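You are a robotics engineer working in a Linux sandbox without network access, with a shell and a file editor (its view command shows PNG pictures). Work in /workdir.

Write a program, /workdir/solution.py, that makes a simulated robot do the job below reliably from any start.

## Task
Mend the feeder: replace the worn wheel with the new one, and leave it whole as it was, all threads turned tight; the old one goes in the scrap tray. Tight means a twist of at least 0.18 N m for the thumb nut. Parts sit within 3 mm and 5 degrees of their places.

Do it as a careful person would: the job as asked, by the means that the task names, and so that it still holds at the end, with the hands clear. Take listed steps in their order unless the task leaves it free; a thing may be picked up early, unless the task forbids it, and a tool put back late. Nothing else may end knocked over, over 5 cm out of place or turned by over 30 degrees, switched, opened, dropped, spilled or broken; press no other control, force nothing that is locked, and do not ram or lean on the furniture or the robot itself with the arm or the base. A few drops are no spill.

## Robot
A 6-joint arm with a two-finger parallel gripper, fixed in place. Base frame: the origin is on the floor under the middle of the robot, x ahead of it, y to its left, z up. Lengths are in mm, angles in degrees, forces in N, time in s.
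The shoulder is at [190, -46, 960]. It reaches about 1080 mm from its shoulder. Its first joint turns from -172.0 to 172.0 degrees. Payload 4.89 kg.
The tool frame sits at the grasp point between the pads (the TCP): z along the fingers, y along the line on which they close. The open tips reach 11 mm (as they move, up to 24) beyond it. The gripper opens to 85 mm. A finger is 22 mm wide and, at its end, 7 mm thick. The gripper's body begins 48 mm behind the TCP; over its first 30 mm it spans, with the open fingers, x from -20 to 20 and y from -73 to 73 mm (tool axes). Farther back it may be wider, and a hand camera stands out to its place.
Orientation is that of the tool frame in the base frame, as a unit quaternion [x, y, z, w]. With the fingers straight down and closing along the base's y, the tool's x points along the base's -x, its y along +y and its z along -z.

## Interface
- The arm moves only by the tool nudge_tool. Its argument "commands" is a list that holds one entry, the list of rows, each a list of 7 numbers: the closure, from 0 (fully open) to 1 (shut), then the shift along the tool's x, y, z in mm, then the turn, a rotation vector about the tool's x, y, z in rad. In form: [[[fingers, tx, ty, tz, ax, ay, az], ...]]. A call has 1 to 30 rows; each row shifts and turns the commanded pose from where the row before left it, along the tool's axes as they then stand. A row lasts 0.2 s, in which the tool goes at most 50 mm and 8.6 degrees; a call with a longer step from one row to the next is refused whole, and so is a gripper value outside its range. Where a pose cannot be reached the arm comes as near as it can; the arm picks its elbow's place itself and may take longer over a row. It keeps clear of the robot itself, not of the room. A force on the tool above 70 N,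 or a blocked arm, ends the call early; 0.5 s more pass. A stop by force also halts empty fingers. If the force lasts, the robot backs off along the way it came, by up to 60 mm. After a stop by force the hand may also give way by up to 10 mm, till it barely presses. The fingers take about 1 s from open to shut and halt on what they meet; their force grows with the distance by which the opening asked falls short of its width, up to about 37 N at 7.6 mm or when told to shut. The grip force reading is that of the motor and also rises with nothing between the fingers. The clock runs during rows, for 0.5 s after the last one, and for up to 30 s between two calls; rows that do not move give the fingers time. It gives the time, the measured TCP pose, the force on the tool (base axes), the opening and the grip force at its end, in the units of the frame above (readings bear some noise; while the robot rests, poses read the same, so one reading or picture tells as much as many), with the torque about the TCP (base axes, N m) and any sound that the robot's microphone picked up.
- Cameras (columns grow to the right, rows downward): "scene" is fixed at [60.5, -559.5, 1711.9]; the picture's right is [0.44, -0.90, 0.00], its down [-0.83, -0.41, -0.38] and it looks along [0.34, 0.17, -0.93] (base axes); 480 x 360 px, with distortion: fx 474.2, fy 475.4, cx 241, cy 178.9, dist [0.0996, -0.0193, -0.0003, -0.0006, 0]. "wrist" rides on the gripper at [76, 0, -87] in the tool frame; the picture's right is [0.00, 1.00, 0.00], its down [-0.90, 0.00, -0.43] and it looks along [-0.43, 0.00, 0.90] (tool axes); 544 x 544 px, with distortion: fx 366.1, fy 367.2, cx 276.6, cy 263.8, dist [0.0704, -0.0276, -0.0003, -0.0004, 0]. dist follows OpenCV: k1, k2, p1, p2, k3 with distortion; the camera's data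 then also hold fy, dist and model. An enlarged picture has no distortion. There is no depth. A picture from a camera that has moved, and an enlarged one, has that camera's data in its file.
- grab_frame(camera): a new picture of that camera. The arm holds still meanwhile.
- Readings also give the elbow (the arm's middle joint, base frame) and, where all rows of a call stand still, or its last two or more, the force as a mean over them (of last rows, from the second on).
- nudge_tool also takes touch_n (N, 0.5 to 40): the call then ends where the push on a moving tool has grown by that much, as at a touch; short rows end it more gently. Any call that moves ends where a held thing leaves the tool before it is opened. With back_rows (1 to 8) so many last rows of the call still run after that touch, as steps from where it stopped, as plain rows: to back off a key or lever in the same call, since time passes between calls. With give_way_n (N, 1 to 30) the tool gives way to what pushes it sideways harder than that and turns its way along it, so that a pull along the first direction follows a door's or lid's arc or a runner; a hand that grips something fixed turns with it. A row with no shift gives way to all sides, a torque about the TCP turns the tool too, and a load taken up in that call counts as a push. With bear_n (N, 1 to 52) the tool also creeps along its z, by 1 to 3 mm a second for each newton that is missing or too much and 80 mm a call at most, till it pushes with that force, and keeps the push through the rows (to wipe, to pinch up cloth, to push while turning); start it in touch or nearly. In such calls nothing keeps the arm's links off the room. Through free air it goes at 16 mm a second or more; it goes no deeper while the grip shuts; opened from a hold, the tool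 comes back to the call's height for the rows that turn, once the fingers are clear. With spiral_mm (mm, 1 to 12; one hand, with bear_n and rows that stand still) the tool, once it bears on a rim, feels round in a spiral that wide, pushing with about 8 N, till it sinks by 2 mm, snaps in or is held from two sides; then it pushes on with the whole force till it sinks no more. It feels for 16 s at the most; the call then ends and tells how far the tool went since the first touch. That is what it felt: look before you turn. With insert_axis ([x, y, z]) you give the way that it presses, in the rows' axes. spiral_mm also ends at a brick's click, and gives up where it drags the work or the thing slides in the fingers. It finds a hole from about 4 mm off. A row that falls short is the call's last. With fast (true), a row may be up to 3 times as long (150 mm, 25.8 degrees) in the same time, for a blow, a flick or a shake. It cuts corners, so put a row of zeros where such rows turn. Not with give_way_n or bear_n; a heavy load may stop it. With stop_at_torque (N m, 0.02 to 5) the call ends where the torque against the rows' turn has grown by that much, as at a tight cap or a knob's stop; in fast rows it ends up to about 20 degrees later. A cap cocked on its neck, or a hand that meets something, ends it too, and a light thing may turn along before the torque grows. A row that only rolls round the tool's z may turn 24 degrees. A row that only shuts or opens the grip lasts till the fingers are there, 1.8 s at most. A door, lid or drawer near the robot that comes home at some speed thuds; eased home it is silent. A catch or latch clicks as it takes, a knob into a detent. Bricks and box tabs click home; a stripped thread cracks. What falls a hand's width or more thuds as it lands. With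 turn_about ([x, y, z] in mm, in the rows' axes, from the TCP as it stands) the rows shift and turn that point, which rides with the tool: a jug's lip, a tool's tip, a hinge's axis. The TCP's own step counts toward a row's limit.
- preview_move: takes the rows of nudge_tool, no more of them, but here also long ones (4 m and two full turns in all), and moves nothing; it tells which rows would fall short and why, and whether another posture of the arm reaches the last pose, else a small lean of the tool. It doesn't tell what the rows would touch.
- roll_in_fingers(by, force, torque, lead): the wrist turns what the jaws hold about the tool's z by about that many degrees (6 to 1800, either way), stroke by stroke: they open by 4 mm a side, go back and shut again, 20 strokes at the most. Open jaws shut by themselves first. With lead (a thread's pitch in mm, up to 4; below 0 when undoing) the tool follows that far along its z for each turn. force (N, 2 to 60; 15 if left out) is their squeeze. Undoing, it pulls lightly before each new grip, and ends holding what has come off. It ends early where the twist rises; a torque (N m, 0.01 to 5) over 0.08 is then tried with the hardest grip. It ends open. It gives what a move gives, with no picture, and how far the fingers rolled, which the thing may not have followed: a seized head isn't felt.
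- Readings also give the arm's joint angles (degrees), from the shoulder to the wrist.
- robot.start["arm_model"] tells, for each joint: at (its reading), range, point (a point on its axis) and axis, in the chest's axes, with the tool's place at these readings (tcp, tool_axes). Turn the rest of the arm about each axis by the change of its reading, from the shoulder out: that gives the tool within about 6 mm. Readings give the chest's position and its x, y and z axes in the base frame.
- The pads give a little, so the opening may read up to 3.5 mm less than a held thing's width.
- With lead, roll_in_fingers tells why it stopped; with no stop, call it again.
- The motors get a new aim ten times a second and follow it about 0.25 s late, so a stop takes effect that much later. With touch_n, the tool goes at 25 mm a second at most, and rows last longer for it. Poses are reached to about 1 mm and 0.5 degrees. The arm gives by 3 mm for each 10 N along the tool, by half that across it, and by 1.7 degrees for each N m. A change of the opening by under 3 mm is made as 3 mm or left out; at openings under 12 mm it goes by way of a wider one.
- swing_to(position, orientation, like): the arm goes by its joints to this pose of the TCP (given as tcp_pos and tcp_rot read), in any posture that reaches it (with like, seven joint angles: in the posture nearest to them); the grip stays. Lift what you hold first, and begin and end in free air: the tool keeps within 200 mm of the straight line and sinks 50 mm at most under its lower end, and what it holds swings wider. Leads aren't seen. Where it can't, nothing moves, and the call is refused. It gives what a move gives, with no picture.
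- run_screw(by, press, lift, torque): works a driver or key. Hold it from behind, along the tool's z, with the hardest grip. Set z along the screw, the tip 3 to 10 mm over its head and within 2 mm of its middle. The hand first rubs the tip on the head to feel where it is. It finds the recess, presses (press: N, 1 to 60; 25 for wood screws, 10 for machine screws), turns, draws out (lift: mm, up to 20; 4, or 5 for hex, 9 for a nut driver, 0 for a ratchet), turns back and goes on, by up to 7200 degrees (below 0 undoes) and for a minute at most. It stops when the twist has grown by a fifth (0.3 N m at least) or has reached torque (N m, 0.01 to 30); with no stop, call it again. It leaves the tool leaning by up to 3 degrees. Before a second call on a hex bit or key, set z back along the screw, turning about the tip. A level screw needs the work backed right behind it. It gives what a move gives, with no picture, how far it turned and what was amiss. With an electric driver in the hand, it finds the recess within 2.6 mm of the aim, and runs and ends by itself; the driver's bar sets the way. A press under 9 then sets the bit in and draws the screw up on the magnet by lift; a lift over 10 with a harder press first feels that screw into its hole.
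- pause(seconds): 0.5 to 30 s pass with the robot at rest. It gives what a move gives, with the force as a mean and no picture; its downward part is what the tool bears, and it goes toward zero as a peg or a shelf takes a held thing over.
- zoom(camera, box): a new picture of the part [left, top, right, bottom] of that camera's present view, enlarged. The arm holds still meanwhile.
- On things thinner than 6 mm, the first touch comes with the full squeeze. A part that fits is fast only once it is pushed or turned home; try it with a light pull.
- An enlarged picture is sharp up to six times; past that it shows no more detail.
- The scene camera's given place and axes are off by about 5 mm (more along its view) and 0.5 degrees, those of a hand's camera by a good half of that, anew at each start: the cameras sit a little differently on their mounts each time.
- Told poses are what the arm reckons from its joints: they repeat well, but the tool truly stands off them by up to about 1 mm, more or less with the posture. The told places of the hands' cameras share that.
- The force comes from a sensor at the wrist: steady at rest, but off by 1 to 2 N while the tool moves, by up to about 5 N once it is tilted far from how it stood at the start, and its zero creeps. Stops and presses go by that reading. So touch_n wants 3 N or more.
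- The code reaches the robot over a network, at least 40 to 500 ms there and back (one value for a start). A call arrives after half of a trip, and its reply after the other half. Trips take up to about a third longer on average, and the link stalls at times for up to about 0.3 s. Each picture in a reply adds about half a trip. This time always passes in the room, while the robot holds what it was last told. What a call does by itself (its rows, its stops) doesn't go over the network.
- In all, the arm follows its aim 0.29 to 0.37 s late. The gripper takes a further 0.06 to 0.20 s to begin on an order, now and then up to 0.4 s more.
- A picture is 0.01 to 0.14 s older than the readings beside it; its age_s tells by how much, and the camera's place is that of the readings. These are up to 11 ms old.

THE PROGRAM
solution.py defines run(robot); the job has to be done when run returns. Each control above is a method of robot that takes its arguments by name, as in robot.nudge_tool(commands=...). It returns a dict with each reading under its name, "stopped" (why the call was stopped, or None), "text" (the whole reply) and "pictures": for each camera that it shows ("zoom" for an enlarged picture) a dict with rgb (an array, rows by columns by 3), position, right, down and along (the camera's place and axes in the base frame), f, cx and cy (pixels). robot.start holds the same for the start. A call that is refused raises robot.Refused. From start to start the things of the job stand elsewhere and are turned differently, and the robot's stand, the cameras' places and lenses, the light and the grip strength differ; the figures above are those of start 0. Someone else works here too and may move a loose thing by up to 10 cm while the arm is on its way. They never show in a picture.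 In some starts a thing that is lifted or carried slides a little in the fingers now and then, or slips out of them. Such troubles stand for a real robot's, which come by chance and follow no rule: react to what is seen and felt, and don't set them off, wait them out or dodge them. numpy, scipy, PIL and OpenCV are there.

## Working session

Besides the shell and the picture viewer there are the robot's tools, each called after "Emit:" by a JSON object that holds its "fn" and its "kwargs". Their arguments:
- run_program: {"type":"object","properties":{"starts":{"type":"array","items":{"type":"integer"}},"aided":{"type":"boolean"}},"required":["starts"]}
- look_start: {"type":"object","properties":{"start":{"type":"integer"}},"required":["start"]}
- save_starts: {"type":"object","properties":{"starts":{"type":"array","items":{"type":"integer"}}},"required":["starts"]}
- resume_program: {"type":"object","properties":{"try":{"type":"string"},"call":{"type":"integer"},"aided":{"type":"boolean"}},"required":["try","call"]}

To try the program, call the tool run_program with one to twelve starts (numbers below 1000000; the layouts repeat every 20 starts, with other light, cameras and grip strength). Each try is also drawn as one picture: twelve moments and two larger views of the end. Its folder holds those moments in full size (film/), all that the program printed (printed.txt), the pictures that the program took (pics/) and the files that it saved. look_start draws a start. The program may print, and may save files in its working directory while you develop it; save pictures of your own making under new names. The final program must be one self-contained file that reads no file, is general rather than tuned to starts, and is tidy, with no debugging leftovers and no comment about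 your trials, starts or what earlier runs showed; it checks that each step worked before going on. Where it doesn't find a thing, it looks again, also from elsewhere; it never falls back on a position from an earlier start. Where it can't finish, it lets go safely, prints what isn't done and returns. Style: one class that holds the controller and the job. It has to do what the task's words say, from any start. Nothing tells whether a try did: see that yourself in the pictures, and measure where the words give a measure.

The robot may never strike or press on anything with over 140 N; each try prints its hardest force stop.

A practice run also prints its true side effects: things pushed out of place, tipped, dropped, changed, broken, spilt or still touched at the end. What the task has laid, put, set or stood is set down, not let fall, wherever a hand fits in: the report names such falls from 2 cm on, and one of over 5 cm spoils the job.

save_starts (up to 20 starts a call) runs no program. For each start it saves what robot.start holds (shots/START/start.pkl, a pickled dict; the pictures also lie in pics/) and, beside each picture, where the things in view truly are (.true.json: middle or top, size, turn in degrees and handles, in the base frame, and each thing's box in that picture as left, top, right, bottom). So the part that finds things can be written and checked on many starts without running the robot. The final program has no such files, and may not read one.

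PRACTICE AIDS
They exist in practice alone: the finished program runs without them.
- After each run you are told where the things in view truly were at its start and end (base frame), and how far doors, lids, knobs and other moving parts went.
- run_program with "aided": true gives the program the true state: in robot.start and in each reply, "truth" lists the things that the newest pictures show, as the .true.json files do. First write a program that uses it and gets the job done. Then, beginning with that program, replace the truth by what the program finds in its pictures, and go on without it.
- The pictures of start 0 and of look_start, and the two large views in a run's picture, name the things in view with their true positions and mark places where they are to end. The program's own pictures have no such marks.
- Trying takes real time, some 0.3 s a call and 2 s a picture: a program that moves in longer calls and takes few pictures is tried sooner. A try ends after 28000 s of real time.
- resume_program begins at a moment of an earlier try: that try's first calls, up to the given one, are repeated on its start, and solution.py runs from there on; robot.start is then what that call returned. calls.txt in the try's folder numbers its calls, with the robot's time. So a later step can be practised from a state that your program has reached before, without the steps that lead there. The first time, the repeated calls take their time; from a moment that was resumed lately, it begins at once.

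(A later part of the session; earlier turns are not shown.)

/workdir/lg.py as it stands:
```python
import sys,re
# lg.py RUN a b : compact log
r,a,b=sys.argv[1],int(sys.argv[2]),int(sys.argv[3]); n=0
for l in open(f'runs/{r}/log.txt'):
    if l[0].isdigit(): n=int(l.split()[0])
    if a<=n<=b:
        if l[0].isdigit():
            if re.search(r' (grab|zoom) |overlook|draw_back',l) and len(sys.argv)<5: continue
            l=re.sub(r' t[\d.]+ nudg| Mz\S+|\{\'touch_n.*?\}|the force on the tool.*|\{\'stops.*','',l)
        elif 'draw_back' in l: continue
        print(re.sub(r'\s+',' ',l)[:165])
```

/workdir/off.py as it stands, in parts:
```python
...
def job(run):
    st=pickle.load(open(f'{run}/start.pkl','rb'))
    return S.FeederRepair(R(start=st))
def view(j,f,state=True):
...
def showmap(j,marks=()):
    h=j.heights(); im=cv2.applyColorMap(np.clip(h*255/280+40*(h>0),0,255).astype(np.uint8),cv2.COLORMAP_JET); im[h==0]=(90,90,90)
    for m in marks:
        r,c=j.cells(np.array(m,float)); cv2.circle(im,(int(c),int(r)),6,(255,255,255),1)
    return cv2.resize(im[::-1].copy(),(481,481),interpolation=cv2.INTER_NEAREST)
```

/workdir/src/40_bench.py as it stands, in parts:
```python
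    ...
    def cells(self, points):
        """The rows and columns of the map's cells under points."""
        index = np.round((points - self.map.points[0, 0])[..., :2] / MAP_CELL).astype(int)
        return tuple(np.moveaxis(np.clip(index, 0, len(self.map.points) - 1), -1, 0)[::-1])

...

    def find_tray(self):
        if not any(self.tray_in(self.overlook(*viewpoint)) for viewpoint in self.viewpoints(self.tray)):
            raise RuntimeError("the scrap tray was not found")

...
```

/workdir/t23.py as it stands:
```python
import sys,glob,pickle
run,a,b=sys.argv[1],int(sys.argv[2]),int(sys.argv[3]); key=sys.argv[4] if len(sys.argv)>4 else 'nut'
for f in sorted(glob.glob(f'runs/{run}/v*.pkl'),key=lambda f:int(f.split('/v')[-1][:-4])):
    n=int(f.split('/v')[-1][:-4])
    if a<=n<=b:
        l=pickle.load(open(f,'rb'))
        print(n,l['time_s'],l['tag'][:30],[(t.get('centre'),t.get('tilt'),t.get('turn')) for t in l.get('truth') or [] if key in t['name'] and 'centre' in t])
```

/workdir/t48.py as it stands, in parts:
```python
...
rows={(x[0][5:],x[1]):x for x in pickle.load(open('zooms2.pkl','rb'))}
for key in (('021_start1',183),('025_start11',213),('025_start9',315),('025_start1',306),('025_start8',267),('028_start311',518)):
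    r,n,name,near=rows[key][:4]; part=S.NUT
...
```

Emit:
{"fn": "run_program", "kwargs": {"starts": [312,313,314,315,316,317,318,319,308,311,328,331], "aided": true}}

```text
start 312: the program ran to its end; ended at 985 s after 529 calls; force stops 0; side effects: none; picture: runs/029_start312/film.png
truly, at the start (base frame, mm): new wheel middle [849.0, 425.0, 748.0], turned 139.0 degrees; feeder cover middle [730.0, 355.0, 835.0], turned 0.0 degrees; thumb nut middle [688.0, 355.0, 846.0], turned 0.0 degrees; thumb nut middle [772.0, 355.0, 846.0], turned 0.0 degrees; worn wheel middle [730.0, 355.0, 809.0], turned 0.0 degrees; scrap tray top [520.0, 307.0, 744.0], turned -10.0 degrees; scrap tray middle [520.0, 307.0, 752.0], turned -10.0 degrees; yellow plug middle [273.0, 233.0, 747.0], turned -90.0 degrees; blue plug middle [205.0, 295.0, 746.0], turned -90.0 degrees; feeder leaflet middle [801.0, 605.0, 873.0], turned -1.0 degrees
truly, at the end (base frame, mm): new wheel middle [731.0, 355.0, 809.0], turned -150.0 degrees; feeder cover middle [730.0, 355.0, 835.0], turned 0.0 degrees; thumb nut middle [688.0, 355.0, 846.0], turned -59.0 degrees; thumb nut middle [772.0, 355.0, 846.0], turned -69.0 degrees; worn wheel middle [520.0, 307.0, 752.0], turned 19.0 degrees; scrap tray top [520.0, 307.0, 744.0], turned -10.0 degrees; scrap tray middle [520.0, 307.0, 752.0], turned -10.0 degrees; feeder leaflet middle [801.0, 605.0, 873.0], turned -1.0 degrees
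The left thumb nut is drawn up with 0.28 N m.
The right thumb nut is drawn up with 0.29 N m.
The feeder is mended.

start 313: the program ran to its end; ended at 1042 s after 529 calls; force stops 0; side effects: none; picture: runs/029_start313/film.png
truly, at the start (base frame, mm): new wheel middle [371.0, -488.0, 748.0], turned -65.0 degrees; feeder cover middle [455.0, -580.0, 835.0], turned -90.0 degrees; thumb nut middle [455.0, -538.0, 846.0], turned -90.0 degrees; thumb nut middle [455.0, -622.0, 846.0], turned -90.0 degrees; worn wheel middle [455.0, -580.0, 809.0], turned -90.0 degrees; scrap tray top [463.0, -389.0, 744.0], turned -82.0 degrees; scrap tray middle [463.0, -389.0, 752.0], turned -82.0 degrees
truly, at the end (base frame, mm): feeder cover middle [456.0, -580.0, 835.0], turned -90.0 degrees; thumb nut middle [455.0, -538.0, 846.0], turned -147.0 degrees; thumb nut middle [455.0, -622.0, 846.0], turned -111.0 degrees; worn wheel middle [463.0, -389.0, 752.0], turned -104.0 degrees; scrap tray top [463.0, -389.0, 744.0], turned -82.0 degrees; scrap tray middle [463.0, -389.0, 752.0], turned -82.0 degrees; feeder leaflet middle [697.0, -598.0, 873.0], turned -82.0 degrees
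The left thumb nut is drawn up with 0.29 N m.
The right thumb nut is drawn up with 0.26 N m.
The feeder is mended.

start 314: the program ran to its end; ended at 1012 s after 556 calls; force stops 0; side effects: none; picture: runs/029_start314/film.png
truly, at the start (base frame, mm): new wheel middle [358.0, -642.0, 748.0], turned 51.0 degrees; spacer bush middle [455.0, -630.0, 824.0], turned -90.0 degrees; feeder cover middle [455.0, -630.0, 835.0], turned -90.0 degrees; thumb nut middle [455.0, -588.0, 846.0], turned -90.0 degrees; thumb nut middle [455.0, -672.0, 846.0], turned -90.0 degrees; worn wheel middle [455.0, -630.0, 809.0], turned -90.0 degrees; scrap tray top [432.0, -401.0, 744.0], turned -112.0 degrees
truly, at the end (base frame, mm): feeder cover middle [455.0, -629.0, 835.0], turned -90.0 degrees; thumb nut middle [455.0, -588.0, 846.0], turned 175.0 degrees; thumb nut middle [455.0, -672.0, 846.0], turned -111.0 degrees; feeder leaflet middle [657.0, -629.0, 873.0], turned -84.0 degrees; scrap tray middle [432.0, -401.0, 752.0], turned -112.0 degrees
Trying again: the fingers did not close on the left thumb nut.
The left thumb nut is drawn up with 0.29 N m.
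The right thumb nut is drawn up with 0.28 N m.
The feeder is mended.

start 315: the program ran to its end; ended at 927 s after 523 calls; force stops 0; side effects: none; picture: runs/029_start315/film.png
truly, at the start (base frame, mm): new wheel middle [312.0, -587.0, 748.0], turned -49.0 degrees; feeder cover middle [455.0, -580.0, 835.0], turned -90.0 degrees; thumb nut middle [455.0, -538.0, 846.0], turned -90.0 degrees; thumb nut middle [455.0, -622.0, 846.0], turned -90.0 degrees; scrap tray top [526.0, -366.0, 744.0], turned -87.0 degrees; blue plug middle [395.0, -54.0, 746.0], turned -180.0 degrees; yellow plug middle [333.0, -123.0, 747.0], turned -180.0 degrees; scrap tray middle [526.0, -366.0, 752.0], turned -87.0 degrees
truly, at the end (base frame, mm): feeder cover middle [455.0, -580.0, 835.0], turned -90.0 degrees; thumb nut middle [455.0, -538.0, 846.0], turned -105.0 degrees; thumb nut middle [455.0, -622.0, 846.0], turned 77.0 degrees; worn wheel middle [525.0, -367.0, 752.0], turned -104.0 degrees; scrap tray top [526.0, -366.0, 744.0], turned -87.0 degrees; scrap tray middle [526.0, -366.0, 752.0], turned -87.0 degrees
The left thumb nut is drawn up with 0.29 N m.
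The right thumb nut is drawn up with 0.38 N m.
The feeder is mended.

start 316: the program ran to its end; ended at 880 s after 530 calls; force stops 0; side effects: none; picture: runs/029_start316/film.png
truly, at the start (base frame, mm): new wheel middle [624.0, -697.0, 748.0], turned 102.0 degrees; spacer bush middle [505.0, -580.0, 824.0], turned -90.0 degrees; feeder cover middle [505.0, -580.0, 835.0], turned -90.0 degrees; thumb nut middle [505.0, -538.0, 846.0], turned -90.0 degrees; thumb nut middle [505.0, -622.0, 846.0], turned -90.0 degrees; worn wheel middle [505.0, -580.0, 809.0], turned -90.0 degrees; scrap tray top [376.0, -667.0, 744.0], turned -137.0 degrees; scrap tray middle [376.0, -667.0, 752.0], turned -137.0 degrees
truly, at the end (base frame, mm): feeder cover middle [505.0, -580.0, 835.0], turned -90.0 degrees; thumb nut middle [505.0, -538.0, 846.0], turned -144.0 degrees; thumb nut middle [505.0, -622.0, 846.0], turned -86.0 degrees; worn wheel middle [376.0, -667.0, 752.0], turned -79.0 degrees; scrap tray top [376.0, -667.0, 744.0], turned -137.0 degrees; scrap tray middle [376.0, -667.0, 752.0], turned -137.0 degrees; feeder leaflet middle [803.0, -627.0, 873.0], turned -79.0 degrees
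The left thumb nut is drawn up with 0.28 N m.
The right thumb nut is drawn up with 0.30 N m.
The feeder is mended.

start 317: the program ran to its end; ended at 908 s after 558 calls; force stops 0; side effects: none; picture: runs/029_start317/film.png
truly, at the start (base frame, mm): new wheel middle [459.0, -825.0, 748.0], turned 40.0 degrees; feeder cover middle [505.0, -630.0, 835.0], turned -90.0 degrees; thumb nut middle [505.0, -588.0, 846.0], turned -90.0 degrees; thumb nut middle [505.0, -672.0, 846.0], turned -90.0 degrees; worn wheel middle [505.0, -630.0, 809.0], turned -90.0 degrees; scrap tray top [468.0, -494.0, 744.0], turned -171.0 degrees
truly, at the end (base frame, mm): new wheel middle [506.0, -630.0, 809.0], turned 52.0 degrees; feeder cover middle [506.0, -630.0, 835.0], turned -90.0 degrees; thumb nut middle [505.0, -588.0, 846.0], turned -153.0 degrees; thumb nut middle [505.0, -672.0, 846.0], turned -97.0 degrees; worn wheel middle [468.0, -495.0, 752.0], turned -115.0 degrees; scrap tray top [468.0, -494.0, 744.0], turned -171.0 degrees; scrap tray middle [468.0, -494.0, 752.0], turned -171.0 degrees; feeder leaflet middle [729.0, -567.0, 873.0], turned -78.0 degrees
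Trying again: the right thumb nut slipped out of the fingers.
Trying again: the new wheel needed a better grip.
The left thumb nut is drawn up with 0.29 N m.
The right thumb nut is drawn up with 0.37 N m.
The feeder is mended.

start 318: the program ran to its end; ended at 1263 s after 710 calls; force stops 0; side effects: none; picture: runs/029_start318/film.png
truly, at the start (base frame, mm): new wheel middle [537.0, 475.0, 748.0], turned 137.0 degrees; feeder cover middle [580.0, 355.0, 835.0], turned 0.0 degrees; thumb nut middle [538.0, 355.0, 846.0], turned 0.0 degrees; thumb nut middle [622.0, 355.0, 846.0], turned 0.0 degrees; scrap tray top [344.0, 307.0, 744.0], turned -28.0 degrees; scrap tray middle [344.0, 307.0, 752.0], turned -28.0 degrees; insulating tape middle [220.0, 745.0, 749.0], turned 180.0 degrees; feeder leaflet middle [633.0, 671.0, 873.0], turned -15.0 degrees
truly, at the end (base frame, mm): feeder cover middle [580.0, 355.0, 835.0], turned 0.0 degrees; thumb nut middle [538.0, 355.0, 846.0], turned -16.0 degrees; thumb nut middle [622.0, 355.0, 846.0], turned -88.0 degrees; scrap tray middle [344.0, 307.0, 752.0], turned -28.0 degrees
The left thumb nut is drawn up with 0.26 N m.
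   [heard] thud 437 776.2 cross_to<travel<put_on<refit
Trying again: the right thumb nut slipped out of the fingers.
Trying again: the right thumb nut slipped out of the fingers.
Trying again: the right thumb nut slipped out of the fingers.
Trying again: the right thumb nut slipped out of the fingers.
The right thumb nut is drawn up with 0.29 N m.
The feeder is mended.

start 319: the program ran to its end; ended at 873 s after 518 calls; force stops 0; side effects: none; picture: runs/029_start319/film.png
truly, at the start (base frame, mm): new wheel middle [796.0, 182.0, 748.0], turned -42.0 degrees; feeder cover middle [580.0, 355.0, 835.0], turned 0.0 degrees; thumb nut middle [538.0, 355.0, 846.0], turned 0.0 degrees; thumb nut middle [622.0, 355.0, 846.0], turned 0.0 degrees; worn wheel middle [580.0, 355.0, 809.0], turned 0.0 degrees; scrap tray top [433.0, 455.0, 744.0], turned -100.0 degrees; scrap tray middle [433.0, 455.0, 752.0], turned -100.0 degrees
truly, at the end (base frame, mm): new wheel middle [580.0, 355.0, 809.0], turned -47.0 degrees; feeder cover middle [580.0, 355.0, 835.0], turned 0.0 degrees; thumb nut middle [538.0, 355.0, 846.0], turned -75.0 degrees; thumb nut middle [622.0, 355.0, 846.0], turned -77.0 degrees; worn wheel middle [434.0, 456.0, 752.0], turned -10.0 degrees; scrap tray top [433.0, 455.0, 744.0], turned -100.0 degrees; scrap tray middle [433.0, 455.0, 752.0], turned -100.0 degrees
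The left thumb nut is drawn up with 0.44 N m.
The right thumb nut is drawn up with 0.36 N m.
The feeder is mended.

start 308: the program ran to its end; ended at 1228 s after 588 calls; force stops 0; side effects: none; picture: runs/029_start308/film.png
truly, at the start (base frame, mm): new wheel middle [504.0, -861.0, 748.0], turned 145.0 degrees; feeder cover middle [405.0, -680.0, 835.0], turned -90.0 degrees; thumb nut middle [405.0, -638.0, 846.0], turned -90.0 degrees; thumb nut middle [405.0, -722.0, 846.0], turned -90.0 degrees; worn wheel middle [405.0, -680.0, 809.0], turned -90.0 degrees; scrap tray top [484.0, -584.0, 744.0], turned 104.0 degrees; scrap tray middle [484.0, -584.0, 752.0], turned 104.0 degrees; yellow plug middle [283.0, -223.0, 747.0], turned -180.0 degrees
truly, at the end (base frame, mm): feeder cover middle [405.0, -680.0, 835.0], turned -90.0 degrees; thumb nut middle [405.0, -638.0, 846.0], turned -172.0 degrees; thumb nut middle [405.0, -722.0, 846.0], turned -89.0 degrees; worn wheel middle [484.0, -585.0, 752.0], turned -69.0 degrees; scrap tray top [484.0, -584.0, 744.0], turned 104.0 degrees; scrap tray middle [484.0, -584.0, 752.0], turned 104.0 degrees
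Trying again: the right thumb nut slipped out of the fingers.
Trying again: the new wheel needed a better grip.
Trying again: the new wheel slipped out of the fingers.
The left thumb nut is drawn up with 0.43 N m.
The right thumb nut is drawn up with 0.27 N m.
The feeder is mended.

start 311: the program ran to its end; ended at 1052 s after 598 calls; force stops 0; side effects: feeder nut on the floor; picture: runs/029_start311/film.png
truly, at the start (base frame, mm): new wheel middle [586.0, -579.0, 748.0], turned 169.0 degrees; feeder cover middle [505.0, -580.0, 835.0], turned -90.0 degrees; thumb nut middle [505.0, -538.0, 846.0], turned -90.0 degrees; thumb nut middle [505.0, -622.0, 846.0], turned -90.0 degrees; scrap tray top [453.0, -434.0, 744.0], turned -171.0 degrees; scrap tray middle [453.0, -434.0, 752.0], turned -171.0 degrees; feeder leaflet middle [739.0, -573.0, 873.0], turned -94.0 degrees; yellow plug middle [383.0, -123.0, 747.0], turned -180.0 degrees; blue plug middle [445.0, -54.0, 746.0], turned -180.0 degrees
truly, at the end (base frame, mm): feeder cover middle [506.0, -580.0, 835.0], turned -90.0 degrees; thumb nut middle [566.0, -470.0, 747.0], turned -84.0 degrees; worn wheel middle [453.0, -434.0, 752.0], turned -108.0 degrees; scrap tray top [453.0, -434.0, 744.0], turned -171.0 degrees; scrap tray middle [453.0, -434.0, 752.0], turned -171.0 degrees; feeder leaflet middle [740.0, -573.0, 873.0], turned -94.0 degrees
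Trying again: the left thumb nut slipped out of the fingers.
Trying again: the left thumb nut slipped out of the fingers.
   [heard] thud, thud, thud 453 791.2 open_to<draw_back
Giving up: the left thumb nut was not found. Not done: fit the left thumb nut; fit the right thumb nut.

start 328: the program ran to its end; ended at 1072 s after 559 calls; force stops 0; side effects: none; picture: runs/029_start328/film.png
truly, at the start (base frame, mm): new wheel middle [504.0, -861.0, 748.0], turned 145.0 degrees; spacer bush middle [405.0, -680.0, 824.0], turned -90.0 degrees; feeder cover middle [405.0, -680.0, 835.0], turned -90.0 degrees; thumb nut middle [405.0, -638.0, 846.0], turned -90.0 degrees; thumb nut middle [405.0, -722.0, 846.0], turned -90.0 degrees; worn wheel middle [405.0, -680.0, 809.0], turned -90.0 degrees; scrap tray top [484.0, -584.0, 744.0], turned 104.0 degrees
truly, at the end (base frame, mm): feeder cover middle [405.0, -680.0, 835.0], turned -90.0 degrees; thumb nut middle [405.0, -638.0, 846.0], turned -152.0 degrees; thumb nut middle [405.0, -722.0, 846.0], turned -87.0 degrees; worn wheel middle [483.0, -585.0, 752.0], turned -69.0 degrees; scrap tray top [484.0, -584.0, 744.0], turned 104.0 degrees; scrap tray middle [484.0, -584.0, 752.0], turned 104.0 degrees
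Trying again: the new wheel needed a better grip.
The left thumb nut is drawn up with 0.27 N m.
The right thumb nut is drawn up with 0.26 N m.
The feeder is mended.

start 331: the program ran to its end; ended at 1067 s after 529 calls; force stops 0; side effects: none; picture: runs/029_start331/film.png
truly, at the start (base frame, mm): new wheel middle [586.0, -579.0, 748.0], turned 169.0 degrees; feeder cover middle [505.0, -580.0, 835.0], turned -90.0 degrees; thumb nut middle [505.0, -538.0, 846.0], turned -90.0 degrees; thumb nut middle [505.0, -622.0, 846.0], turned -90.0 degrees; worn wheel middle [505.0, -580.0, 809.0], turned -90.0 degrees; scrap tray top [453.0, -434.0, 744.0], turned -171.0 degrees; scrap tray middle [453.0, -434.0, 752.0], turned -171.0 degrees
truly, at the end (base frame, mm): feeder cover middle [505.0, -580.0, 835.0], turned -90.0 degrees; thumb nut middle [505.0, -538.0, 846.0], turned -107.0 degrees; thumb nut middle [505.0, -622.0, 846.0], turned -158.0 degrees; worn wheel middle [454.0, -433.0, 752.0], turned -107.0 degrees; scrap tray top [453.0, -434.0, 744.0], turned -171.0 degrees; scrap tray middle [453.0, -434.0, 752.0], turned -171.0 degrees; feeder leaflet middle [739.0, -573.0, 873.0], turned -94.0 degrees
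The left thumb nut is drawn up with 0.27 N m.
The right thumb nut is drawn up with 0.31 N m.
The feeder is mended.
```

```bash
cd /workdir && head -c 300 solution.py | head -3; tail -3 solution.py; grep -n "left the tool" runs/029_start311/log.txt runs/029_start318/log.txt runs/029_start308/log.txt | cut -c1-230; python3 lg.py 029_start311 415 456 | tail -42
```

```text
"""Replace the worn drive wheel of the filament feeder and put the feeder together again.

Lengths are in mm, angles in degrees, forces in N and torques in N m. Places are in the robot's
    tap,j=tapped(robot)
    try: j.mend()
    except Exception: print(traceback.format_exc()[-1500:])
runs/029_start311/log.txt:87:99 t176.1 nudg cross_to<travel<park<put_aside p[543.7, -495.1, 848.7] j7=-139.9 F[-0.2, 0.6, 0.5] Mz0.03 o0.0/30  stopped in row 6: the held thing left the tool; the commande 
runs/029_start311/log.txt:427:452 t789.8 nudg cross_to<travel<put_on<refit p[466.0, -565.1, 873.1] j7=-72.1 F[0.2, -0.1, 0.7] Mz0.03 o0.0/26  stopped in row 8: the held thing left the tool; the commande 
runs/029_start318/log.txt:418:437 t776.2 nudg cross_to<travel<put_on<refit p[605.9, 400.7, 871.4] j7=11.0 F[1.2, 0.1, -0.2] Mz-0.02 o0.0/27  stopped in row 13: the held thing left the tool; the command {'heard': 'thud'}
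runs/029_start318/log.txt:488:507 t904.3 nudg cross_to<travel<put_on<refit p[579.2, 408.2, 857.1] j7=-83.7 F[0.8, 0.7, -0.4] Mz-0.01 o0.0/26  stopped in row 6: the held thing left the tool; the commande 
runs/029_start318/log.txt:536:555 t993.6 nudg cross_to<travel<park<stand_up p[471.8, 326.4, 840.7] j7=-101.8 F[1.0, 0.5, -0.1] Mz0.08 o0.0/27  stopped in row 4: the held thing left the tool; the commande 
runs/029_start318/log.txt:593:613 t1089.3 nudg cross_to<travel<park<stand_up p[499.9, 447.6, 797.3] j7=-4.6 F[0.9, 0.0, -0.9] Mz0.04 o0.0/26  stopped in row 8: the held thing left the tool; the commande 
runs/029_start308/log.txt:275:298 t619.4 nudg move_to_height<grasp<pick_up<refit p[454.4, -799.8, 791.4] j7=-69.3 F[0.5, -0.2, -0.6] Mz-0.02 o0.0/17  stopped in row 3: the held thing left the tool; the commande 
 # check_hold 'cover', 0.38, [ 0.06, -0.11, 15.8 ], 0.14 
416 cross_to<travel<put_on<refit p[505.3, -579.9, 882.8] j7=26.8 F[0.4, -0.6, 0.1] o40.0/36 
417 cross_to<travel<put_on<refit p[505.6, -580.5, 880.7] j7=26.7 F[0.7, -0.1, 0.2] o40.0/36 
 # check_hold 'cover', 3.86, [ 0.16, -0.12, 19.64], 0.21 
420 put_on<refit p[505.4, -580.2, 884.3] j7=26.8 F[1.0, -0.1, -0.2] o40.0/36 
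 # check_hold 'cover', 0.5, [ 0.01, -0.07, 20.03], -0.07 
423 centre_on<put_on<refit p[505.4, -579.0, 884.3] j7=26.9 F[0.6, 0.1, -0.6] o40.0/36 
424 centre_on<put_on<refit p[504.4, -580.4, 884.0] j7=26.7 F[0.8, 0.0, -0.3] o40.0/36 
425 centre_on<put_on<refit p[505.2, -579.2, 884.7] j7=26.7 F[0.4, -0.2, 0.0] o40.0/36 
426 centre_on<put_on<refit p[505.2, -580.3, 884.7] j7=26.7 F[0.3, -0.1, 0.1] o40.0/36 
427 move_to_height<put_on<refit p[505.6, -580.3, 858.7] j7=26.7 F[0.6, 0.1, 1.4] o40.0/36 stopped in row 19: 
428 open_to<put_on<refit p[505.6, -580.3, 858.7] j7=26.7 F[0.8, -0.1, 0.9] o52.6/0 
429 move_to_height<refit p[505.6, -580.2, 905.0] j7=26.8 F[0.6, 0.1, 0.4] o52.6/0 
430 cross_to<travel<on_its_seat<refit p[505.5, -579.6, 908.3] j7=-63.4 F[0.7, 0.5, 0.4] o52.6/0 
 # on_its_seat 'cover', True 
 # sightings 'left thumb nut', [[ 411.97, -595.16, 772.58], [ 481.12, -601.26, 758.9 ], [ 480.11, -560.98, 762.44], [ 499.08, -508.35, 754.9 ], [ 410. , -472.05, 754
 # inspect 'left thumb nut', [ 411.97, -595.16, 772.58], [ 3.6 , -5.3 , -16.38], 'upright', 1, 6 
 # best_stance 'left thumb nut', [ 415.57, -600.45, 767.55], 16, 0.0, 0.0 
441 open_to<grasp<pick_up<refit p[412.3, -595.4, 930.1] j7=-11.1 F[0.9, -0.3, 0.5] o37.1/0 
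442 cross_to<travel<grasp<pick_up p[416.0, -600.3, 904.7] j7=-86.1 F[1.1, 0.3, 0.3] o37.1/0 
443 cross_to<travel<grasp<pick_up p[414.6, -600.9, 797.3] j7=-86.0 F[0.2, 0.4, 0.6] o37.1/0 
446 centre_on<reach_down<grasp<pick_up p[415.7, -599.8, 797.6] j7=-85.9 F[0.2, 0.1, 0.4] o37.1/0 
447 reach_down<grasp<pick_up<refit p[414.7, -601.0, 765.6] j7=-86.0 F[0.6, 0.3, 0.9] o37.1/0 
448 open_to<squeeze<grasp<pick_up p[414.8, -601.1, 765.8] j7=-86.0 F[0.7, 0.3, 1.2] o24.8/37 
 # note_hold 'left thumb nut', [-0.52, 0. , 10.9 ], -0.16 
449 move_to_height<grasp<pick_up<refit p[414.7, -600.3, 787.8] j7=-86.0 F[0.7, 0.7, -0.6] o24.8/37 
 # grasp 'left thumb nut', 'upright', [ 415.57, -600.45, 767.55], 16, 0.0, 0.0 
 # check_hold 'left thumb nut', 0.31, [-0.38, 0. , 10.78], -0.59 
452 cross_to<travel<put_on<refit p[466.0, -565.1, 873.1] j7=-72.1 F[0.2, -0.1, 0.7] o0.0/26 stopped in row 8: the held thing left the tool; the commande 
```

```bash
cd /workdir && python3 t23.py 029_start311 415 470 nut | cut -c1-150
```

```text
415 726.1 look_closely<check_hold<pick_u [([415.0, -601.0, 747.0], 0, None), ([566.0, -470.0, 747.0], 0, None)]
419 732.9 look_closely<check_hold<put_on [([415.0, -601.0, 747.0], 0, None), ([566.0, -470.0, 747.0], 0, None)]
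422 735.6 look_closely<check_hold<put_on [([415.0, -601.0, 747.0], 0, None), ([566.0, -470.0, 747.0], 0, None)]
432 753.7 look_closely<on_its_seat<refit [([415.0, -601.0, 747.0], 0, None), ([566.0, -470.0, 747.0], 0, None)]
435 760.0 look<overlook<all_sightings<fi [([415.0, -601.0, 747.0], 0, None), ([566.0, -470.0, 747.0], 0, None)]
438 765.5 look<overlook<find<stand_up [([415.0, -601.0, 747.0], 0, None), ([566.0, -470.0, 747.0], 0, None)]
440 767.1 look_closely<inspect<find<stan [([415.0, -601.0, 747.0], 0, None), ([566.0, -470.0, 747.0], 0, None)]
445 779.0 look_closely<grasp<pick_up<ref [([415.0, -601.0, 747.0], 0, None), ([566.0, -470.0, 747.0], 0, None)]
451 787.1 look_closely<check_hold<pick_u [([415.0, -600.0, 769.0], 0, None), ([566.0, -470.0, 747.0], 0, None)]
457 796.4 look<overlook<all_sightings<fi [([281.0, -405.0, 7.0], 0, None), ([566.0, -470.0, 747.0], 0, None)]
460 802.0 look<overlook<find<stand_up [([281.0, -405.0, 7.0], 0, None), ([566.0, -470.0, 747.0], 0, None)]
462 803.5 look_closely<inspect<find<stan [([281.0, -405.0, 7.0], 0, None), ([566.0, -470.0, 747.0], 0, None)]
465 808.6 look<overlook<find<stand_up [([281.0, -405.0, 7.0], 0, None), ([566.0, -470.0, 747.0], 0, None)]
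467 810.1 look_closely<inspect<find<stan [([281.0, -405.0, 7.0], 0, None), ([566.0, -470.0, 747.0], 0, None)]
470 815.2 look<overlook<find<stand_up [([281.0, -405.0, 7.0], 0, None), ([566.0, -470.0, 747.0], 0, None)]
```

```bash
cd /workdir && cat > t49.py <<'E'
from off import *
import re
ims=[]
for r in sorted(glob.glob('runs/02[89]_*'),key=lambda r:int(r.split('start')[1])%20):
    k=int(r.split('start')[1])
    if r[5:8]=='029' and k in (308,328,331) or r.endswith('028_start311'): continue
    fs=sorted(glob.glob(r+'/v*.pkl'),key=lambda f:int(f.split('/v')[-1][:-4]))
    for f in fs:
        l=pickle.load(open(f,'rb'))
        if 'spacer bush' in l['state']['last'] and 'find_tray' in l['tag']: break
    j=job(r); v=view(j,f); im=showmap(j)
    for name,s in j.last_seen.items():
        a,b=j.cells(s.centre); p=(int(b*481/541),int((540-a)*481/541))
        cv2.putText(im,{'left thumb nut':'L','right thumb nut':'R','cover':'C','spacer bush':'B','new wheel':'W'}.get(name,'?'),(p[0]-5,p[1]+5),0,.5,(255,255,255),2)
    im=im[90:390,90:390].copy(); cv2.putText(im,str(k),(3,15),0,.55,(0,255,255),2); ims.append(im)
while len(ims)%5: ims.append(0*ims[0])
cv2.imwrite('m.png',np.vstack([np.hstack(ims[i:i+5]) for i in range(0,len(ims),5)]))
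E
python3 t49.py
```

```text
(no output)
```

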